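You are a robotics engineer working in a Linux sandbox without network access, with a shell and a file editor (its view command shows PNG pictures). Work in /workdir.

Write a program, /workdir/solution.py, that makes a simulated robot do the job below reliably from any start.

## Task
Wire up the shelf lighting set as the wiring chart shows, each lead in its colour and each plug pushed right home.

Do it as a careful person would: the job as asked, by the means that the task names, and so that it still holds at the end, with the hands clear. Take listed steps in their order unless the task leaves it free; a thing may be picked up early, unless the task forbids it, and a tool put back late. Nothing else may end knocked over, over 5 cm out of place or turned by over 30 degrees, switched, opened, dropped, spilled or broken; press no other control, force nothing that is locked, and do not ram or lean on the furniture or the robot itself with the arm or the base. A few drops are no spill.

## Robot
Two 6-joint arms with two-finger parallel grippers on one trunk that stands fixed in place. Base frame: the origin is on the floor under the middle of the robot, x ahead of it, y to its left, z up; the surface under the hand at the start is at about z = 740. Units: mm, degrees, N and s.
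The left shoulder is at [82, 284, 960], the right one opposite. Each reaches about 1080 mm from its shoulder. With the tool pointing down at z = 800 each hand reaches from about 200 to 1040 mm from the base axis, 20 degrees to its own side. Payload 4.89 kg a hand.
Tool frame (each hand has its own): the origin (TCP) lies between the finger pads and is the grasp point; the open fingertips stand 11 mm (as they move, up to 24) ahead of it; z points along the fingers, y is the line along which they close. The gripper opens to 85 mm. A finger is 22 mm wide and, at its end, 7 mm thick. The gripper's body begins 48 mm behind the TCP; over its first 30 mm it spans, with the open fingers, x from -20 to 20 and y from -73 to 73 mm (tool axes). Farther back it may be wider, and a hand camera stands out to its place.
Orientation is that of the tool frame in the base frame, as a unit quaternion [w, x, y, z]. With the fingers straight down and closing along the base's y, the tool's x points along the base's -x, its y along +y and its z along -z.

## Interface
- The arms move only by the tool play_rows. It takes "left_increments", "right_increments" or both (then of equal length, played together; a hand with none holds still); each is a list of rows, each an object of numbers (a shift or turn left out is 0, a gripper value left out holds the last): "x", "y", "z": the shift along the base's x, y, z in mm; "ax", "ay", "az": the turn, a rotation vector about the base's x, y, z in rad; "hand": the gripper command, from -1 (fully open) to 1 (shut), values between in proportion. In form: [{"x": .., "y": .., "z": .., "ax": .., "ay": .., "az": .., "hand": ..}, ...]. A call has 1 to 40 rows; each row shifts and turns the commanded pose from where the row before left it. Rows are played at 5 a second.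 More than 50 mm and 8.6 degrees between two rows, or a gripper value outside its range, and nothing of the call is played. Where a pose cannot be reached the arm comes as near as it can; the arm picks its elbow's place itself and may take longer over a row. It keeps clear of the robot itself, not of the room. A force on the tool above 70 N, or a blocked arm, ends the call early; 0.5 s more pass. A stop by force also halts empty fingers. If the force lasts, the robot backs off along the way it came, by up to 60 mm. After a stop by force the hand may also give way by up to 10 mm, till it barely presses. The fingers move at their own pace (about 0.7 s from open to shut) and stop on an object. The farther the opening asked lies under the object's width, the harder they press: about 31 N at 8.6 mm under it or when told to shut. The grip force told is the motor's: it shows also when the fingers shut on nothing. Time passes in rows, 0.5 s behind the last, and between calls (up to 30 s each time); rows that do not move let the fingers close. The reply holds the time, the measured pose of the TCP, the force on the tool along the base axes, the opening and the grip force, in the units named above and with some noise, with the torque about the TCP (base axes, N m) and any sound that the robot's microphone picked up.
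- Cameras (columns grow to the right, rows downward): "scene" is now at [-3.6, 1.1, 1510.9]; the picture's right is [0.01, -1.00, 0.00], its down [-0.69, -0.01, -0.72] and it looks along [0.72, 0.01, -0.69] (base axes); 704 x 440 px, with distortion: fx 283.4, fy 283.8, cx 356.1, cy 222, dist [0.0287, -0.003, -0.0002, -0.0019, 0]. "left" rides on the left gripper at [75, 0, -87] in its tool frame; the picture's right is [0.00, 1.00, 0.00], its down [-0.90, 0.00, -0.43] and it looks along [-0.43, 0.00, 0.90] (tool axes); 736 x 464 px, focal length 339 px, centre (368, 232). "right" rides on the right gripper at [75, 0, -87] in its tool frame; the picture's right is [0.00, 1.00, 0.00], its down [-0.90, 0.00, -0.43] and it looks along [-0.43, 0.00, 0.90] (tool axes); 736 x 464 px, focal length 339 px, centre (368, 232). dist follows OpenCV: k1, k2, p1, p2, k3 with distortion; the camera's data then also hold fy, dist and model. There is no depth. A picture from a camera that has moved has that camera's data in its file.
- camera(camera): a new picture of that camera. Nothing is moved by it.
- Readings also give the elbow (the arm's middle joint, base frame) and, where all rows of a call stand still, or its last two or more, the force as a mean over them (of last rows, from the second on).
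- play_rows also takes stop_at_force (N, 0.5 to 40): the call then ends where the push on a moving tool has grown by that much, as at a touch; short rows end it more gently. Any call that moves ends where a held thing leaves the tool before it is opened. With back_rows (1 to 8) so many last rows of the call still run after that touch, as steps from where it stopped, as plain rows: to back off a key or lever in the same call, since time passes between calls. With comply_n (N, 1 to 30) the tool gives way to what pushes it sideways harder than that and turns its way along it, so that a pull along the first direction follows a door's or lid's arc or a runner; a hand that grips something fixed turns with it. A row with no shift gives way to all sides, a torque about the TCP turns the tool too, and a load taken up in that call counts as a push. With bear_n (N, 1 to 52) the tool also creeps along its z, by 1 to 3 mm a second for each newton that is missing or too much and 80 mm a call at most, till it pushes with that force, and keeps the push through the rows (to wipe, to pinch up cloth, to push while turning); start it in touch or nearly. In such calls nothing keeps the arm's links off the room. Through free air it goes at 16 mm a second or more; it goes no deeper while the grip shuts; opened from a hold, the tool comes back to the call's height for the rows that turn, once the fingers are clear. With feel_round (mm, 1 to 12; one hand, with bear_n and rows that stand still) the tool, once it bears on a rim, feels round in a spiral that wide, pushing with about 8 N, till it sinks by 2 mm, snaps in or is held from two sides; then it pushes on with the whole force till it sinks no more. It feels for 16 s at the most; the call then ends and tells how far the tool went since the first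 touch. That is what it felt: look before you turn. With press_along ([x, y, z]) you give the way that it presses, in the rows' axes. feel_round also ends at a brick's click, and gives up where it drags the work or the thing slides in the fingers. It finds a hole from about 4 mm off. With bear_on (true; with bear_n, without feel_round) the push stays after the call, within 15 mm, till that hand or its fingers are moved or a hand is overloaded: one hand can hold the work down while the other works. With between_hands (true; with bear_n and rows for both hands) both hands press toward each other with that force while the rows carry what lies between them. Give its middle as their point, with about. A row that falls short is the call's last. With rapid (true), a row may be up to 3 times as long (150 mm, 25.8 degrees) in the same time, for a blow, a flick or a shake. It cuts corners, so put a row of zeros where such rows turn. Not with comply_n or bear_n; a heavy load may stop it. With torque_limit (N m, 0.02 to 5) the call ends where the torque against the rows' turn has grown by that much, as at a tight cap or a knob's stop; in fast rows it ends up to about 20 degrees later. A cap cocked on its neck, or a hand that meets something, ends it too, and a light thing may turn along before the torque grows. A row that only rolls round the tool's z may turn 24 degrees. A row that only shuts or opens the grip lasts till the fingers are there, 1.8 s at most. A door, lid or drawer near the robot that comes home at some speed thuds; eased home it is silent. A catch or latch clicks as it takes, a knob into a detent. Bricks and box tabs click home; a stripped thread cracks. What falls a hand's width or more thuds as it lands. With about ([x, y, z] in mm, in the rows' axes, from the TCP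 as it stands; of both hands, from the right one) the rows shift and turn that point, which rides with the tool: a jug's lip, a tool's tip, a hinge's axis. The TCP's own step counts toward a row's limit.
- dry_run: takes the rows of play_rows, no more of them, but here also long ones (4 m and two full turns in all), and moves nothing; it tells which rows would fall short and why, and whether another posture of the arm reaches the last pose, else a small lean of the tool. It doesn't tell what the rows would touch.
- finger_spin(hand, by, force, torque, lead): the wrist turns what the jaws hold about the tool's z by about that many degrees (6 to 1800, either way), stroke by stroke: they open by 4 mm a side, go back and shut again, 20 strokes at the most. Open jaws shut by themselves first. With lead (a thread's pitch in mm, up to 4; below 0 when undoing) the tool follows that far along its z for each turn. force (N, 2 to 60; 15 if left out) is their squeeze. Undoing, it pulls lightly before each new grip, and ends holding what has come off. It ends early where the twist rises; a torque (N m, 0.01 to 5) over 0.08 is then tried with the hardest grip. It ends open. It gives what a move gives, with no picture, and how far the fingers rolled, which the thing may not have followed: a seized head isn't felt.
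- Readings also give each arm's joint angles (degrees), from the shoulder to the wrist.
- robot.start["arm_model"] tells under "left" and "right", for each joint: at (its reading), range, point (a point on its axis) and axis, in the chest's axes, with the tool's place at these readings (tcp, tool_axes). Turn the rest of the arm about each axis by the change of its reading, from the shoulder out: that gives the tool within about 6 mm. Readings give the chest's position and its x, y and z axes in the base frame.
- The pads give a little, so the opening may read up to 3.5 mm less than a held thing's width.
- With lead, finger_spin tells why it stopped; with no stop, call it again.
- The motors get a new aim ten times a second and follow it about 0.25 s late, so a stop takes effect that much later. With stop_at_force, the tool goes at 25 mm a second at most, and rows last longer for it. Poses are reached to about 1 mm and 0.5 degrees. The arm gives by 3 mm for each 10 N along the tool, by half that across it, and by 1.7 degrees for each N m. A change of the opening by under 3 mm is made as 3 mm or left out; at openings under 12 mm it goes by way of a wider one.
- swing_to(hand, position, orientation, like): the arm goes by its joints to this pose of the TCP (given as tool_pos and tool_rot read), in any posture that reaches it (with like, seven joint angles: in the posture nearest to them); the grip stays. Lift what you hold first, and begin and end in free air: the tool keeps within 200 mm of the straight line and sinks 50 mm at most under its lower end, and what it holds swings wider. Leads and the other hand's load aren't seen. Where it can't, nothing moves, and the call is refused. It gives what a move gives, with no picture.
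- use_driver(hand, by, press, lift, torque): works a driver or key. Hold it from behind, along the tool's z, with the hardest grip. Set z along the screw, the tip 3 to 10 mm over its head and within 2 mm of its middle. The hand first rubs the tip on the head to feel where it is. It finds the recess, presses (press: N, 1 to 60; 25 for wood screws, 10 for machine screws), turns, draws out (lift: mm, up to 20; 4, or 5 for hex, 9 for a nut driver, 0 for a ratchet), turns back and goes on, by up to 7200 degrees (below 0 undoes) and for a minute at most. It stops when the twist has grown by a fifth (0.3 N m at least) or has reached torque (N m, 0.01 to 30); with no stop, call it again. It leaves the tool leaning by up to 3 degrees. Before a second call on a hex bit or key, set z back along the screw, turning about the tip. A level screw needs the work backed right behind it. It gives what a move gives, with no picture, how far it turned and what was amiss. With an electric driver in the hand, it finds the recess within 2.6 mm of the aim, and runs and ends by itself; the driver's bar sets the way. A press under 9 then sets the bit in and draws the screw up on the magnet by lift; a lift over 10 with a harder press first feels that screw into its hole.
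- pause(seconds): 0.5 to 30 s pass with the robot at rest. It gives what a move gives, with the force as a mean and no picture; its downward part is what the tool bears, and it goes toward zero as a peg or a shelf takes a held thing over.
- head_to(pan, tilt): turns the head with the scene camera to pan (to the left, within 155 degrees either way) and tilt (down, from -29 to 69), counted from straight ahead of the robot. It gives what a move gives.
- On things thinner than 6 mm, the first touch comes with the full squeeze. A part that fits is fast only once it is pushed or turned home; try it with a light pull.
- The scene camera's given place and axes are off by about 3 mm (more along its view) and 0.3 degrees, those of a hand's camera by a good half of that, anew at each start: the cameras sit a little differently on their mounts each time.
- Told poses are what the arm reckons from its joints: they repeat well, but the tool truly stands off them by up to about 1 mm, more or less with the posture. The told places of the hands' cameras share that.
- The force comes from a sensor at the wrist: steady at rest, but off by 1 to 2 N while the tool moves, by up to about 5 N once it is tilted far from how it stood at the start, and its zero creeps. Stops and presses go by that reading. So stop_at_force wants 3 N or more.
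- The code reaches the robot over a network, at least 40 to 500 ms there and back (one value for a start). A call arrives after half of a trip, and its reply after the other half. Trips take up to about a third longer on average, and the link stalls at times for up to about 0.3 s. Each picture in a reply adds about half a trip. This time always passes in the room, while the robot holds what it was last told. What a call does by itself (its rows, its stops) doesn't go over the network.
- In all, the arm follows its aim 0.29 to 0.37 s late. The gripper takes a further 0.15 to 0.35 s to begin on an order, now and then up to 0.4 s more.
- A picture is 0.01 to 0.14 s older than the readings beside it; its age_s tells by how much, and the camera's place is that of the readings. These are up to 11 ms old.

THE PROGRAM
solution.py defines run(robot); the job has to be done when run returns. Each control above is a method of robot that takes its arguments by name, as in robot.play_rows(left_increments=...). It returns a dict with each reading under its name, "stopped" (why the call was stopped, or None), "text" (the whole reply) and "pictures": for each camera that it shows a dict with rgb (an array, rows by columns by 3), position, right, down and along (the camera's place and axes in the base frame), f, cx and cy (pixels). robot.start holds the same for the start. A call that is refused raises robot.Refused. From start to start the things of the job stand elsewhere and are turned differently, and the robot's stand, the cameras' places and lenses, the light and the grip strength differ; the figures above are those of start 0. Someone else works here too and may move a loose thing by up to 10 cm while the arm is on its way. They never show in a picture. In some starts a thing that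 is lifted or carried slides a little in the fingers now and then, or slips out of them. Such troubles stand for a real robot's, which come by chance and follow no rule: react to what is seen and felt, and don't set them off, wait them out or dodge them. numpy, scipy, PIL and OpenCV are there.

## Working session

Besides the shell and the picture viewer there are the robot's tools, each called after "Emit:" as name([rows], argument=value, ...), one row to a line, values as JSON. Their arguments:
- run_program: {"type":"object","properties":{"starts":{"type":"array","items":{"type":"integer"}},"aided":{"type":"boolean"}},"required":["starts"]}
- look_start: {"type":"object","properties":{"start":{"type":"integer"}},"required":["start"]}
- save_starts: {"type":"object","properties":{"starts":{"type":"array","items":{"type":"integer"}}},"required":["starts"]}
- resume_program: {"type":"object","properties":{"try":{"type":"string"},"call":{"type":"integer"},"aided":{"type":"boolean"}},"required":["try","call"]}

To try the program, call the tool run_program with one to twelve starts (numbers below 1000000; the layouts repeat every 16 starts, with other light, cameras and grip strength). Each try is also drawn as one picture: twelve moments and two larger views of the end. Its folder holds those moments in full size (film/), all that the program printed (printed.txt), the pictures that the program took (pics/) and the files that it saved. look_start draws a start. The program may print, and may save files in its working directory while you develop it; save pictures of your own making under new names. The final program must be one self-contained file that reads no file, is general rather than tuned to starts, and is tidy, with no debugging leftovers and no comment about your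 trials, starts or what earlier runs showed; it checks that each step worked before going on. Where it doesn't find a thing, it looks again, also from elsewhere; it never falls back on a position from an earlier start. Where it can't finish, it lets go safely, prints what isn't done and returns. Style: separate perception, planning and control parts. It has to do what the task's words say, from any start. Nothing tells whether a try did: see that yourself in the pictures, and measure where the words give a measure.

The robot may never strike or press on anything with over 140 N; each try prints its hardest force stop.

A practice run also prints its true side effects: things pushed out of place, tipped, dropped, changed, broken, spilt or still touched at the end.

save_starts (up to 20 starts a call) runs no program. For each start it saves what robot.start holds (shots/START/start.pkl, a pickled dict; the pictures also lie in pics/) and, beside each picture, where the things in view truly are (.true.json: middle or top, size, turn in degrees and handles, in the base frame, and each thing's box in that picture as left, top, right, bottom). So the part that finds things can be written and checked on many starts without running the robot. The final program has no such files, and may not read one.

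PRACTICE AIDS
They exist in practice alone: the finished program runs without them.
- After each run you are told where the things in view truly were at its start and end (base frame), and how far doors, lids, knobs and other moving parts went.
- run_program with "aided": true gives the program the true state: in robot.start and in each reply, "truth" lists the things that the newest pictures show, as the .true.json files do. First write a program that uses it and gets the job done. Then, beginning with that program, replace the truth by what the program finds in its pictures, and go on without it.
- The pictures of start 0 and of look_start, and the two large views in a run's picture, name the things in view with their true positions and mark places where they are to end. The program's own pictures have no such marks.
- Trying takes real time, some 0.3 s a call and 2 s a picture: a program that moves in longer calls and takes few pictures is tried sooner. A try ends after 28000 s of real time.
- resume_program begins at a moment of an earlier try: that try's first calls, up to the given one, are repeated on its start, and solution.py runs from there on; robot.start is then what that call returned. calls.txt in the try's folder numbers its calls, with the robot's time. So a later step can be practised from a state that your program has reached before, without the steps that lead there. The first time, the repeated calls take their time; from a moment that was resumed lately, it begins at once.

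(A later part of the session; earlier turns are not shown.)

```bash
cd /workdir/dev; wc -l src/*.py; cat src/30_lead_vision.py
```

```text
    45 src/00_head.py
   170 src/10_geometry.py
   274 src/20_setup_vision.py
   612 src/30_lead_vision.py
   398 src/40_planning.py
   160 src/50_rig.py
   264 src/60_skills.py
   231 src/70_job.py
  2154 total


# ======================================================================================
# Perception: plugs and leads
# ======================================================================================

# Each lead's red, green and blue as multiples of the bench's.
LEAD_TINTS = {"red": (1.46, 0.68, 0.83), "yellow": (1.68, 1.78, 0.75),
              "blue": (0.52, 1.0, 2.3), "white": (1.8, 2.24, 2.85)}


@dataclass
class Bench:
    """The bench top with the row of boxes on it; extent is [front x, right y, left y]."""
    z: float
    row: Row
    extent: np.ndarray = None

    def margin(self, points):
        """How far points lie inside the front and side edges."""
        if self.extent is None:
            return np.full(np.shape(points)[:-1], np.inf)
        x, y = points[..., 0], points[..., 1]
        return np.minimum(x - self.extent[0], np.minimum(y - self.extent[1], self.extent[2] - y))


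class Look:
    """A view split into how much each lead colour covers each pixel."""

    def __init__(self, view, bench):
        self.view = view
        height, width = view.rgb.shape[:2]
        floor = view.on_plane(grid(np.arange(0, height, 2), np.arange(0, width, 2))[..., ::-1], bench.z * UP, UP)
        ahead = (view.depth(floor) > 0) & (bench.row.gap(floor) > 1) & (bench.margin(floor) > 2)
        self.gripper = view.gripper_mask()
        self.on_bench = np.kron(ahead, np.ones((2, 2), bool))[:height, :width] & ~self.gripper
        rgb = cv2.GaussianBlur(view.rgb.astype(np.float32), (0, 0), 0.6) + 4
        pixels = rgb[::3, ::3][self.on_bench[::3, ::3]]
        brown = pixels[(pixels[:, 0] > 1.25 * pixels[:, 2]) & (pixels[:, 0] < 2.4 * pixels[:, 2])]
        relative = rgb / np.median(brown if len(brown) > 50 else rgb.reshape(-1, 3), axis=0)
        red, blue = np.log(relative[..., 0] / relative[..., 1]), np.log(relative[..., 2] / relative[..., 1])
        self.brightness = relative[..., 1]
        self.wood = np.hypot(red, blue) < 0.13
        cool = blue - red
        near_blue = cv2.dilate((cool > 0.9).astype(np.uint8), np.ones((5, 5), np.uint8)) > 0
        near_blue &= (self.brightness < 1.4) | (cool > 0.9)
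        kinds = {"red": (red > 0.03) & (red > -1.2 * blue) & (cool < 0.1),
                 "yellow": (blue < -0.03) & (red <= -1.2 * blue),
                 "blue": (cool > 0) & near_blue,
                 "white": (cool > 0) & ~near_blue}
        self.cover = {}
        for colour, tint in LEAD_TINTS.items():
            wood, lead = np.moveaxis(relative @ np.linalg.pinv(np.array([(1, 1, 1), tint], np.float32)), -1, 0)
            share = lead / np.maximum(lead + np.maximum(wood, 0), 1e-3)
            self.cover[colour] = (np.clip((share - 0.08) / 0.72, 0, 1) * kinds[colour]).astype(np.float32)
        self.anything = np.minimum(sum(self.cover.values()), 1)

    def telling(self, colour):
        """Where the picture can tell this colour from what lies behind it."""
        return self.on_bench if colour == "white" else ~self.gripper


@dataclass(eq=False)
class Plug:
    """A plug: the middle of its body and the way its pin points; socket is where it is seated."""
    colour: str
    centre: np.ndarray
    heading: float
    pitch: float = 0.0
    roll: float = 0.0
    doubt: float = 0.0
    socket: Socket = None

    @property
    def axes(self):
        return frame(self.heading, self.pitch, self.roll)

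    def along(self, distance):
        return self.centre + distance * self.axes[:, 0]

    @property
    def width(self):
        """Its body's width from side to side, which grows as it stands on an edge."""
        return BODY_WIDTH + (BODY_DIAGONAL - BODY_WIDTH) * abs(math.sin(math.radians(2 * self.roll)))

    @property
    def tail(self):
        return self.along(-BODY_LENGTH / 2 - BOOT_LENGTH)

    @property
    def tip(self):
        return self.along(BODY_LENGTH / 2 + PIN_LENGTH[self.colour])


def seated_plug(socket, row):
    return Plug(socket.colour, socket.point - BODY_LENGTH / 2 * row.inward, row.heading, socket=socket)


def plug_parts(colour):
    """Points on the plug's three convex parts (body, boot and pin), in its own axes."""
    def circle(x, radius):
        angles = np.arange(16) * math.pi / 8
        return np.c_[np.full(16, x), radius * np.cos(angles), radius * np.sin(angles)]

    half, bevel = BODY_LENGTH / 2, 2.2
    rounds = np.array([d for d in itertools.product((0, 1), repeat=3) if any(d)], float)
    rounds /= np.linalg.norm(rounds, axis=1, keepdims=True)
    corner = np.array([half, BODY_WIDTH / 2, BODY_WIDTH / 2]) + bevel * (rounds - 1)
    tip, radius = half + PIN_LENGTH[colour], PIN_RADIUS[colour]
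    return (np.vstack([corner * signs for signs in itertools.product((-1, 1), repeat=3)]),
            np.vstack([circle(-half, 4.2), circle(-half - BOOT_LENGTH, 3.0)]),
            np.vstack([circle(half, radius), circle(tip - 0.5 * radius, radius), circle(tip, 0.5 * radius)]))


PLUG_PARTS = {colour: plug_parts(colour) for colour in COLOURS}


def plug_hulls(view, plug):
    """Each part's outline in a picture: (its corners in the plug's axes, their pixels)."""
    hulls, axes = [], plug.axes
    for points in PLUG_PARTS[plug.colour]:
        uv = view.project(plug.centre + points @ axes.T)
        order = cv2.convexHull(uv.astype(np.float32), returnPoints=False).ravel()
        hulls.append((points[order], uv[order]))
    return hulls


def plug_mask(view, plug, grow=0):
    mask = np.zeros(view.rgb.shape[:2], np.uint8)
    for _, uv in plug_hulls(view, plug):
        cv2.fillConvexPoly(mask, (uv * 16).round().astype(np.int32), 1, shift=4)
    return cv2.dilate(mask, np.ones((2 * grow + 1,) * 2, np.uint8)) > 0


def plug_outline(view, plug):
    """Points round the plug's silhouette: in its own axes, their outward normals in the picture,
    and the number of the part that each belongs to."""
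    hulls, found = plug_hulls(view, plug), []
    sides = []
    for _, uv in hulls:
        edges = np.roll(uv, -1, 0) - uv
        lengths = np.maximum(np.linalg.norm(edges, axis=1), 1e-9)
        sides.append((lengths, np.c_[edges[:, 1], -edges[:, 0]] / lengths[:, None]))
    scale = view.focal / view.depth(plug.centre)
    for k, ((points, uv), (lengths, normals)) in enumerate(zip(hulls, sides)):
        run = np.r_[0, np.cumsum(lengths)]
        stops = np.arange(0, run[-1], 1.3 * scale)
        index = np.minimum(np.searchsorted(run, stops, "right") - 1, len(uv) - 1)
        share = ((stops - run[index]) / lengths[index])[:, None]
        local = points[index] * (1 - share) + np.roll(points, -1, 0)[index] * share
        pixels = uv[index] * (1 - share) + np.roll(uv, -1, 0)[index] * share
        keep = local[:, 0] > -BODY_LENGTH / 2 - BOOT_LENGTH + 1
        for j, (_, other) in enumerate(hulls):
            if j != k:
                keep &= (pixels @ sides[j][1].T - (other * sides[j][1]).sum(1)).max(1) > 0.8 * scale
        found.append((local[keep], normals[index][keep], np.full(keep.sum(), k)))
    return [np.concatenate(column) for column in zip(*found)]


def outline_misses(look, plug, reach, telling):
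    """Per outline point, how far outward (mm) the picture's edge lies; NaN where none is in reach.
    Also gives the points, their normals, and whether the picture can tell and shows the plug there."""
    view = look.view
    local, normals, parts = plug_outline(view, plug)
    scale = view.focal / view.depth(plug.centre)
    steps = np.linspace(-reach, reach, 25)
    pixels = view.project(plug.centre + local @ plug.axes.T)
    uv = pixels[:, None] + normals[:, None] * (steps * scale)[:, None]
    pin = parts == 2
    cover = np.where(pin[:, None], sample(look.cover["white"], uv), sample(look.cover[plug.colour], uv))
    beyond = pixels + normals * 0.8 * scale
    usable = np.where(pin, sample(telling["white"], beyond), sample(telling[plug.colour], beyond)) > 0.99
    falls = (cover[:, :-1] >= 0.5) & (cover[:, 1:] < 0.5)
    places = steps[:-1] + (steps[1] - steps[0]) * (cover[:, :-1] - 0.5) / np.maximum(cover[:, :-1] - cover[:, 1:], 1e-6)
    nearest = np.where(falls, np.abs(places), np.inf).argmin(1)
    misses = np.where(falls.any(1) & usable, places[np.arange(len(places)), nearest], np.nan)
    filled = sample(look.anything, pixels - normals * 1.1 * scale) > 0.4
    return misses, local, normals / scale, usable, filled


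def moved_plug(plug, change):
    """The plug shifted along its level axes (forward, left, up) and turned (heading, pitch, roll)."""
    return Plug(plug.colour, plug.centre + frame(plug.heading) @ change[:3], plug.heading + change[3],
                plug.pitch + change[4], plug.roll + change[5])


def fit_plug(looks, guess, leeway, starts=(0,)):
    """Fits the plug's shape to its outline in these looks. leeway is how far the guess may be off,
    as for moved_plug; starts are forward shifts to begin from. Gives the plug and
    the share of its outline that the pictures bear out."""
    leeway, results = np.asarray(leeway, float), []
    telling = [{c: look.telling(c).astype(np.float32) for c in {"white", guess.colour}} for look in looks]
    for forward in starts:
        change = np.array([forward, 0, 0, 0, 0, 0], float)
        for reach in (5.0, 4.0, 3.0, 2.2, 1.6, 1.3, 1.2, 1.2):
            plug = moved_plug(guess, change)
            nudged = [moved_plug(guess, change + 0.1 * unit) for unit in np.eye(6)]
            placings = [(p.centre, p.axes.T) for p in [plug] + nudged]
            normal, right, tally = np.diag(leeway ** -2), -change / leeway ** 2, np.zeros(3)
            for look, tells in zip(looks, telling):
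                misses, local, normals, usable, filled = outline_misses(look, plug, reach, tells)
                seen = ~np.isnan(misses)
                uv = look.view.project(np.array([centre + local[seen] @ axes for centre, axes in placings]))
                jacobian = ((uv[1:] - uv[0]) * normals[seen]).sum(-1).T / 0.1
                weight = (1 + (misses[seen] / (0.35 * reach)) ** 2) ** -2 / 0.55 ** 2
                normal = normal + (jacobian.T * weight) @ jacobian
                right = right + (jacobian.T * weight) @ misses[seen]
                tally += (np.abs(misses[seen]) < 0.7).sum(), (usable & ~filled).sum(), usable.sum()
            change = change + np.linalg.solve(normal, right)
        results.append(((tally[0] - tally[1]) / max(tally[2], 25), change))
    quality, change = max(results, key=lambda r: r[0] - 0.004 * ((r[1] / leeway) ** 2).sum())
    return moved_plug(guess, change), float(quality)


def locate_plug(looks, guess):
    """The plug near a guess, whether it lies flat, on its edge or on top of cords; and the fit's quality."""
    leeway = (6, 4, 3, 8, 6, 10)
    best = fit_plug(looks, guess, leeway, starts=(0, 4, -4, 9, -9, 14, -14))
    for up, roll in ((2.5, 45), (2, 22), (2, -22), (7, 0), (9, 45), (14, 0), (15, 45)):
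        if best[1] < 0.85:
            other = fit_plug(looks, moved_plug(guess, np.array([0, 0, up, 0, 0, roll])), leeway, starts=(0, 6, -6))
            best = other if other[1] > best[1] + 0.04 else best
    return best


def held_plug(view, expected):
    """The plug between the pads, which may have slid or swung from where it is expected, and how
    sharp its outline stands out (0 to 1). Goes by edges, as the hand's shadow dulls the colours."""
    local, normals, parts = plug_outline(view, expected)
    telling = (parts < 2) & ((np.abs(normals[:, 1]) > 0.6) | (local[:, 0] < -BODY_LENGTH / 2 - 1))
    cord = np.array([(-BODY_LENGTH / 2 - BOOT_LENGTH - 2, side * CORD_RADIUS, 0) for side in (-1, 1)])
    local, normals = np.vstack([local[telling], cord]), np.vstack([normals[telling], [(1, 0), (1, 0)]])
    logs = np.log(cv2.GaussianBlur(view.rgb.astype(np.float32), (0, 0), 0.7) + 10)
    inner = np.array(list(itertools.product(np.linspace(-10, 11, 6), (-3, 0, 3), (BODY_WIDTH / 2,))))
    own = colour_likeness(view.rgb, expected.colour)
    slides = grid(np.arange(-14, 14.1, 0.5), np.arange(-6, 6.1, 1.5)).reshape(-1, 2)
    best = (-np.inf,)
    for pitch in np.arange(-24, 24.1, 3):
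        centres = expected.centre + slides @ frame(expected.heading).T[[0, 2]]
        axes = frame(expected.heading, expected.pitch + pitch)
        uv = view.project(centres[:, None] + local @ axes.T)
        contrast = np.linalg.norm(sample(logs, uv + 1.2 * normals) - sample(logs, uv - 1.2 * normals), axis=-1)
        filling = sample(own, view.project(centres[:, None] + inner @ axes.T))
        sharpness = (contrast / (contrast + 0.3)).mean(1) * filling.mean(1)
        scores = sharpness - 0.012 * np.sqrt((slides ** 2).sum(1) + (pitch / 3) ** 2)
        k = scores.argmax()
        best = max(best, (scores[k], sharpness[k], *slides[k], pitch))
    _, sharpness, forward, up, pitch = best
    return moved_plug(expected, np.array([forward, 0, up, 0, pitch, 0])), float(sharpness)


def colour_likeness(rgb, colour):
    """Per pixel, from 0 to 1, whether it could show this colour of lead, lit or in shadow."""
    red, green, blue = np.moveaxis(np.log(cv2.GaussianBlur(rgb.astype(np.float32), (0, 0), 1.0) + 6), -1, 0)
    margins = {"red": red - green - 0.45,
               "yellow": np.minimum(green - blue - 0.4, 0.5 - red + green),
               "blue": blue - red - 0.3,
               "white": np.minimum(0.3 - np.abs(red - blue), green - np.median(green) + 0.4)}
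    return np.clip(0.5 + margins[colour] / 0.3, 0, 1)


def cord_offset(look, colour, place, heading):
    """How far to the left of a place a cord runs along this heading with nothing beside it, or None."""
    asides = np.arange(-18, 18.1, 0.5)
    offsets = grid(np.arange(-9, 9.1, 1.5), asides)
    uv = look.view.project(place + offsets @ frame(heading).T[:2])
    own, anything = sample(look.cover[colour], uv).mean(0), sample(look.anything, uv).mean(0)
    ridge = np.convolve(own, np.ones(9) / 9, "same") - 0.025 * np.abs(asides)
    k = ridge.argmax()
    beside = (np.abs(asides - asides[k]) > 4.5) & (np.abs(asides - asides[k]) < 8)
    return float(asides[k]) if ridge[k] > 0.35 and anything[beside].mean() < 0.35 else None


def cord_room(look):
    """Per pixel, how deep it lies inside any lead's silhouette (pixels); large where it can't be told."""
    mask = (look.anything > 0.4) | look.gripper | (~look.on_bench & ~look.wood)
    fine = cv2.resize(np.where(mask, np.maximum(look.anything, 0.6), look.anything), None, fx=2, fy=2) > 0.45
    return cv2.resize(cv2.distanceTransform(fine.astype(np.uint8), cv2.DIST_L2, 3), mask.shape[::-1]) / 2


def things_round(looks, plug, bench):
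    """Points in the core of other cords and plugs round a plug, higher than that of a cord lying flat."""
    spread = np.arange(-34, 34.1, 1.25)
    local = np.stack(np.meshgrid(spread, spread, np.arange(1.05, 42, 1.25), indexing="ij"), -1)
< truncated lines 295-337 >
...ot len(cells):
        return []
    parts = list(zip(plug_pattern(colour), (on_cost, on_cost, pin_cost, off_cost), (0.5, 0.6, 0.8, 0.5)))

    def doubts(middles, headings):
        turn = np.radians(headings)[..., None]
        total = 0
        for pattern, cost, weight in parts:
            x = middles[..., :1] + np.cos(turn) * pattern[:, 0] - np.sin(turn) * pattern[:, 1]
            y = middles[..., 1:] + np.sin(turn) * pattern[:, 0] + np.cos(turn) * pattern[:, 1]
            total = total + weight * sample(cost.astype(np.float32), np.stack([y, x], -1)).sum(-1)
        return total

    headings = np.arange(0, 360, 10.0)
    table = doubts(cells[:, None], headings[None])
    fine = np.array(list(itertools.product((-1, 0, 1), (-1, 0, 1), (-5, -2.5, 0, 2.5, 5))))
    plugs = []
    while table.min() < 20 and len(plugs) < 12:
        k, j = np.unravel_index(table.argmin(), table.shape)
        tries = doubts(cells[k] + fine[:, :2], headings[j] + fine[:, 2])
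        best = fine[tries.argmin()]
        centre = np.r_[cells[k] + best[:2] + [xs[0], ys[0]], bench.z + BODY_WIDTH / 2]
        plugs.append(Plug(colour, centre, wrap(headings[j] + best[2]), doubt=float(tries.min())))
        offsets = (cells - cells[k]) @ frame(headings[j])[:2, :2]
        table[(np.abs(offsets[:, 0]) < 20) & (np.abs(offsets[:, 1]) < 9)] = np.inf
    return plugs


def overlapping(first, second):
    offset = (second.centre - first.centre) @ frame(first.heading)
    return abs(offset[0]) < 20 and abs(offset[1]) < 9


class BenchMap:
    """The bench in front of the boxes seen from above, one pixel a millimetre."""

    def __init__(self, looks, bench):
        middle = bench.row.middle
        self.looks, self.bench = looks, bench
        self.origin = np.array([middle[0] - 400, middle[1] - 700])
        cells = grid(np.arange(420.0), np.arange(1400.0)) + self.origin
        self.places = np.dstack([cells, np.full(cells.shape[:2], bench.z + CORD_RADIUS + 1)])
        self.cover = {colour: np.zeros(cells.shape[:2], np.float32) for colour in COLOURS}
        self.wood, self.seen = np.zeros(cells.shape[:2], bool), np.zeros(cells.shape[:2], bool)
        self.stations = np.array([look.view.place[1] for look in looks])
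        nearest = np.abs(cells[0, :, 1, None] - self.stations).min(1)
        self.strips = []
        for look, station in zip(looks, self.stations):
            columns = np.flatnonzero(np.abs(cells[0, :, 1] - station) < nearest + 5)
            strip = np.s_[:, columns[0]:columns[-1] + 1]
            self.strips.append(cells[0, columns[[0, -1]], 1])
            uv = look.view.project(self.places[strip])
            seen = sample((~look.gripper).astype(np.float32), uv) > 0.99
            self.seen[strip] |= seen
            self.wood[strip] |= seen & (sample(look.wood.astype(np.float32), uv) > 0.5)
            for colour in COLOURS:
                cover = sample(look.cover[colour], uv) * seen
                if colour == "white":
                    cover *= np.clip((sample(look.brightness, uv) - 0.8) / 0.4, 0, 1)
                self.cover[colour][strip] = np.maximum(self.cover[colour][strip], cover)
        self.known = self.seen & (bench.row.gap(self.places) > 1) & (bench.margin(self.places) > 0)
        for colour in COLOURS:
            self.cover[colour] *= self.known
        self.anything = np.minimum(sum(self.cover.values()), 1)

    def pixels(self, points):
        return (np.asarray(points)[..., :2] - self.origin)[..., ::-1]

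    def at(self, layer, points, outside=0):
        return sample(layer, self.pixels(points), outside)

    def others(self, lead):
        """Where anything but this lead lies."""
        cord, plugs = np.zeros((2,) + self.anything.shape, np.uint8)
        cv2.polylines(cord, [self.pixels(path).round().astype(np.int32) for path in lead.paths], False, 1, 7)
        for end in lead.ends:
            cv2.polylines(plugs, [self.pixels([end.tail, end.tip]).round().astype(np.int32)], False, 1, 16)
        foreign = cv2.blur(self.anything - self.cover[lead.colour], (3, 3)) > 0.6
        return self.anything * np.maximum(1 - cord, foreign) * (1 - plugs)

    def looks_at(self, point):
        """The looks, the nearest to a point first."""
        return [self.looks[k] for k in np.argsort(np.abs(self.stations - point[1]))]

    def bench_extent(self):
        """[front x, right y, left y] of the wooden top, as far as it was seen."""
        rows = np.flatnonzero(self.wood[:, 400:1000].mean(1) > 0.5)
        front = rows[0] if len(rows) else 100
        columns = np.flatnonzero(self.wood[front:front + 250].mean(0) > 0.4)
        sides = columns[[0, -1]] if len(columns) else np.array([0, 1399])
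        return np.r_[self.origin[0] + front, self.origin[1] + sides]

    def plugs(self, colour, seated):
        """Likely loose plugs of one colour, the surest first."""
        found = [plug for look, (low, high) in zip(self.looks, self.strips)
                 for plug in plugs_in_look(look, colour, self.bench, (low - 10, high + 10))]
        kept = []
        for plug in sorted(found, key=lambda p: p.doubt):
            if not any(overlapping(other, plug) for other in kept + seated):
                kept.append(plug)
        for plug in kept[:12]:
            if colour == "white" and plug.doubt > 1:
                plug.doubt += 10 * max(0.65 - self.outline_quality(plug), 0)
        return sorted(kept, key=lambda p: p.doubt)

    def outline_quality(self, plug):
        """How well two looks bear out a plug's outline; a knot of cords passes for a plug in one only."""
        guesses = (moved_plug(plug, np.array([0, 0, up, 0, 0, roll])) for up, roll in ((0, 0), (2.5, 45), (8, 0)))
        return max(fit_plug(self.looks_at(plug.centre)[:2], guess, (4, 3, 3, 6, 6, 10))[1] for guess in guesses)

    def shows_seated(self, plug):
        """Whether the nearest look shows this plug standing out of its socket."""
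        look = self.looks_at(plug.centre)[0]
        points = plug.centre + np.array(list(itertools.product(np.linspace(-13, 1, 5), (-3, 0, 3), (0,)))) @ plug.axes.T
        uv = look.view.project(np.vstack([points, plug.along(-17), plug.along(-21)]))
        return bool(sample(look.cover[plug.colour], uv).mean() > 0.4 and sample(look.anything, uv).mean() > 0.85)

    def standoff(self, plug):
        """How far off its socket the nearest look shows a seated plug; NaN if it can't tell."""
        seen, quality = fit_plug(self.looks_at(plug.centre)[:1], plug, (6, 1.5, 0.5, 4, 1, 3), starts=(0, -5, -10))
        return float((plug.centre - seen.centre) @ self.bench.row.inward) if quality > 0.45 else math.nan


class Trace:
    """Follows a cord from a plug along all smooth ways that the map allows, for its whole length."""
    STEP = 6.0
    TURNS = np.radians([-26, -16, -9, -4, 0, 4, 9, 16, 26])
    TURN_COSTS = np.array([4.0, 1.7, 0.6, 0.12, 0, 0.12, 0.6, 1.7, 4.0])
    BEAM = 600
    LENGTH_SPREAD = 6.0

    def __init__(self, bench_map, costs, plug):
        self.origin = bench_map.origin
        start = cord_start(bench_map, plug)
        across = np.array([-2, -1, 0, 1, 2.0])
        points = np.repeat(start + across[:, None] * direction(plug.heading + 90)[:2], 5, 0)
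        angles = np.radians(plug.heading + 180 + np.tile(across * 6, 5))
        totals = 0.1 * (np.repeat(across, 5) ** 2 + np.tile(across, 5) ** 2)
        self.steps = [(points, angles, totals, None)]
        for _ in range(round((CORD_LENGTH + 4 * self.LENGTH_SPREAD) / self.STEP)):
            angles = (angles[:, None] + self.TURNS).ravel()
            parents = np.repeat(np.arange(len(points)), len(self.TURNS))
            stride = self.STEP * np.c_[np.cos(angles), np.sin(angles)]
            points = points[parents] + stride
            totals = (totals[:, None] + self.TURN_COSTS).ravel() + bench_map.at(
                costs, np.array([points, points - stride / 2]), 1.5).sum(0)
            order = np.argsort(totals)[:4 * self.BEAM]
            cells = np.c_[points[order] / 1.6, angles[order] % (2 * math.pi) / 0.12].astype(np.int64) % 4096
            keep = order[np.sort(np.unique(cells @ [1 << 24, 1 << 12, 1], return_index=True)[1])[:self.BEAM]]
            points, angles, totals = points[keep], angles[keep], totals[keep]
            self.steps.append((points, angles, totals, parents[keep]))

    def path(self, step, index):
        points = []
        for places, _, _, parents in self.steps[step::-1]:
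            points.append(places[index])
            index = None if parents is None else parents[index]
        return np.array(points[::-1])

    def open_end(self):
        """(cost, path) of the best way of the cord's full length, wherever it ends."""
        step = round(CORD_LENGTH / self.STEP)
        return float(self.steps[step][2][0]), self.path(step, 0)

    def to(self, bench_map, plug):
        """(cost, path) of the best way that ends in this plug's boot."""
        goal, best = cord_start(bench_map, plug), (np.inf, 0, 0)
        for step in range(len(self.steps) - 10, len(self.steps)):
            points, angles, totals, _ = self.steps[step]
            ahead, aside = ((goal - points) @ frame(plug.heading)[:2, :2]).T
            costs = (totals + (aside / 3) ** 2 + (np.maximum(np.abs(ahead) - self.STEP / 2, 0) / 2) ** 2
                     + (wrap(np.degrees(angles) - plug.heading) / 18) ** 2
                     + ((step * self.STEP + ahead - CORD_LENGTH) / self.LENGTH_SPREAD) ** 2)
            best = min(best, (float(costs.min()), step, int(costs.argmin())))
        return best[0], self.path(*best[1:])


def cord_start(bench_map, plug):
    """Where the map shows the end of a plug's boot."""
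    if plug.socket is None:
        return plug.tail[:2]
    view = bench_map.looks_at(plug.centre)[0].view
    return view.on_plane(view.project(plug.tail), bench_map.places[0, 0], UP)[:2]


def cord_costs(bench_map, colour):
    """Per pixel, the cost of laying a cord of this colour over it."""
    own = cv2.GaussianBlur(bench_map.cover[colour], (0, 0), 0.8)
    hidden = np.maximum(bench_map.anything - bench_map.cover[colour], 0.7 * ~bench_map.known)
    hidden = cv2.GaussianBlur(hidden, (0, 0), 1.0)
    return -np.log(np.clip(own / 0.8 + 0.6 * hidden, 0.1, 1)).astype(np.float32)


@dataclass(eq=False)
class Lead:
    """A lead with its one or two found ends and the cord's way from each of them. sureness is by
    how much any other pairing of these ends fits worse."""
    colour: str
    ends: list
    paths: list
    sureness: float = 0.0

    @property
    def sure(self):
        return len(self.ends) == 2 and self.sureness > 15

    def path_from(self, end):
        return self.paths[self.ends.index(end)] if end in self.ends else self.paths[0][::-1]

    def both_ends(self):
        """Its two plugs; one that wasn't found is guessed from the path, with endless doubt."""
        if len(self.ends) == 2:
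            return self.ends
        path = self.paths[0]
        heading = heading_of(path[-1] - path[-4])
        centre = np.r_[path[-1], BENCH_Z + BODY_WIDTH / 2] + (BODY_LENGTH / 2 + BOOT_LENGTH) * direction(heading)
        return self.ends + [Plug(self.colour, centre, heading, doubt=np.inf)]

    def note_move(self, end, moved):
        self.ends[self.ends.index(end)] = moved


UNTRACED_COST = 45.0            # a cord can't be followed through a tangle, so that says little
OPEN_END_COST = 28.0
LOST_LEAD_COST = 150.0


def stray_cost(plug):
    """The cost of leaving a plug out of all leads."""
    return np.inf if plug.socket is not None else max(0.0, 48 - 6 * plug.doubt)


def pair_ends(ends, free, costs, count):
    """The best ways to make up to count leads of the free ends, as (cost, pairs), the best first. costs
    has (i, j) for two ends and (i, i) for a lead whose other end wasn't found."""
    if not count or not free:
        return [(LOST_LEAD_COST * count + sum(stray_cost(ends[k]) for k in free), [])]
    first, rest = free[0], free[1:]
    ways = [(total + stray_cost(ends[first]), pairs) for total, pairs in pair_ends(ends, rest, costs, count)]
    for other in free:
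        if (first, other) in costs:
            ways += [(total + costs[first, other], [(first, other)] + pairs)
                     for total, pairs in pair_ends(ends, [k for k in rest if k != other], costs, count - 1)]
    return sorted(ways, key=lambda way: way[0])[:60]


def known_pairs(ends, earlier):
    """{(i, j): sureness} of the earlier leads that were sure and whose ends still lie where they lay."""
    def index_of(old):
        distances = [np.linalg.norm(end.centre - old.centre) + abs(wrap(end.heading - old.heading)) / 2
                     if end.socket is old.socket else np.inf for end in ends]
        return int(np.argmin(distances)) if min(distances, default=np.inf) < 22 else None

    known = {}
    for lead in earlier:
        pair = {index_of(end) for end in lead.ends}
        if lead.sure and len(pair - {None}) == 2 and not any(pair & set(other) for other in known):
            known[tuple(sorted(pair))] = lead.sureness
    return known


def find_leads(bench_map, colour, count, started, seated, earlier):
    """The count unfinished leads of one colour, of which these started ends are seated. Leads that
    haven't moved keep their pairing; the rest is paired by the cords and by what is left over."""
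    loose = bench_map.plugs(colour, seated)
    wanted = 2 * count - len(started)
    ends = started + loose[:wanted] + [plug for plug in loose[wanted:wanted + 3] if plug.doubt < 14]
    chosen = known_pairs(ends, [lead for lead in earlier if lead.colour == colour])
    free = [k for k in range(len(ends)) if not any(k in pair for pair in chosen)]
    layer = cord_costs(bench_map, colour)
    traces = [Trace(bench_map, layer, end) for end in ends]
    open_ends = [trace.open_end() for trace in traces]
    costs = {(k, k): open_ends[k][0] + ends[k].doubt + OPEN_END_COST for k in free}
    paths = {(k, k): [open_ends[k][1]] for k in free}
    for i, j in list(chosen) + [(i, j) for i, j in itertools.combinations(free, 2) if ends[j].socket is None]:
        (there, path), (back, back_path) = traces[i].to(bench_map, ends[j]), traces[j].to(bench_map, ends[i])
        path = path if there <= back else back_path[::-1]
        traced = min(there, back) < max(open_ends[i][0], open_ends[j][0]) + UNTRACED_COST
        paths[i, j] = [path, path[::-1]] if traced else [open_ends[i][1], open_ends[j][1]]
        if np.linalg.norm(ends[i].tail - ends[j].tail) < CORD_LENGTH + 25:
            costs[i, j] = min(there, back, UNTRACED_COST) + ends[i].doubt + ends[j].doubt
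    ways = pair_ends(ends, free, costs, max(count - len(chosen), 0))
    for pair in ways[0][1]:
        chosen[pair] = next((total for total, pairs in ways if pair not in pairs), ways[-1][0]) - ways[0][0]
    return [Lead(colour, [ends[k] for k in sorted(set(pair))], paths[pair], sureness)
            for pair, sureness in chosen.items()]
```

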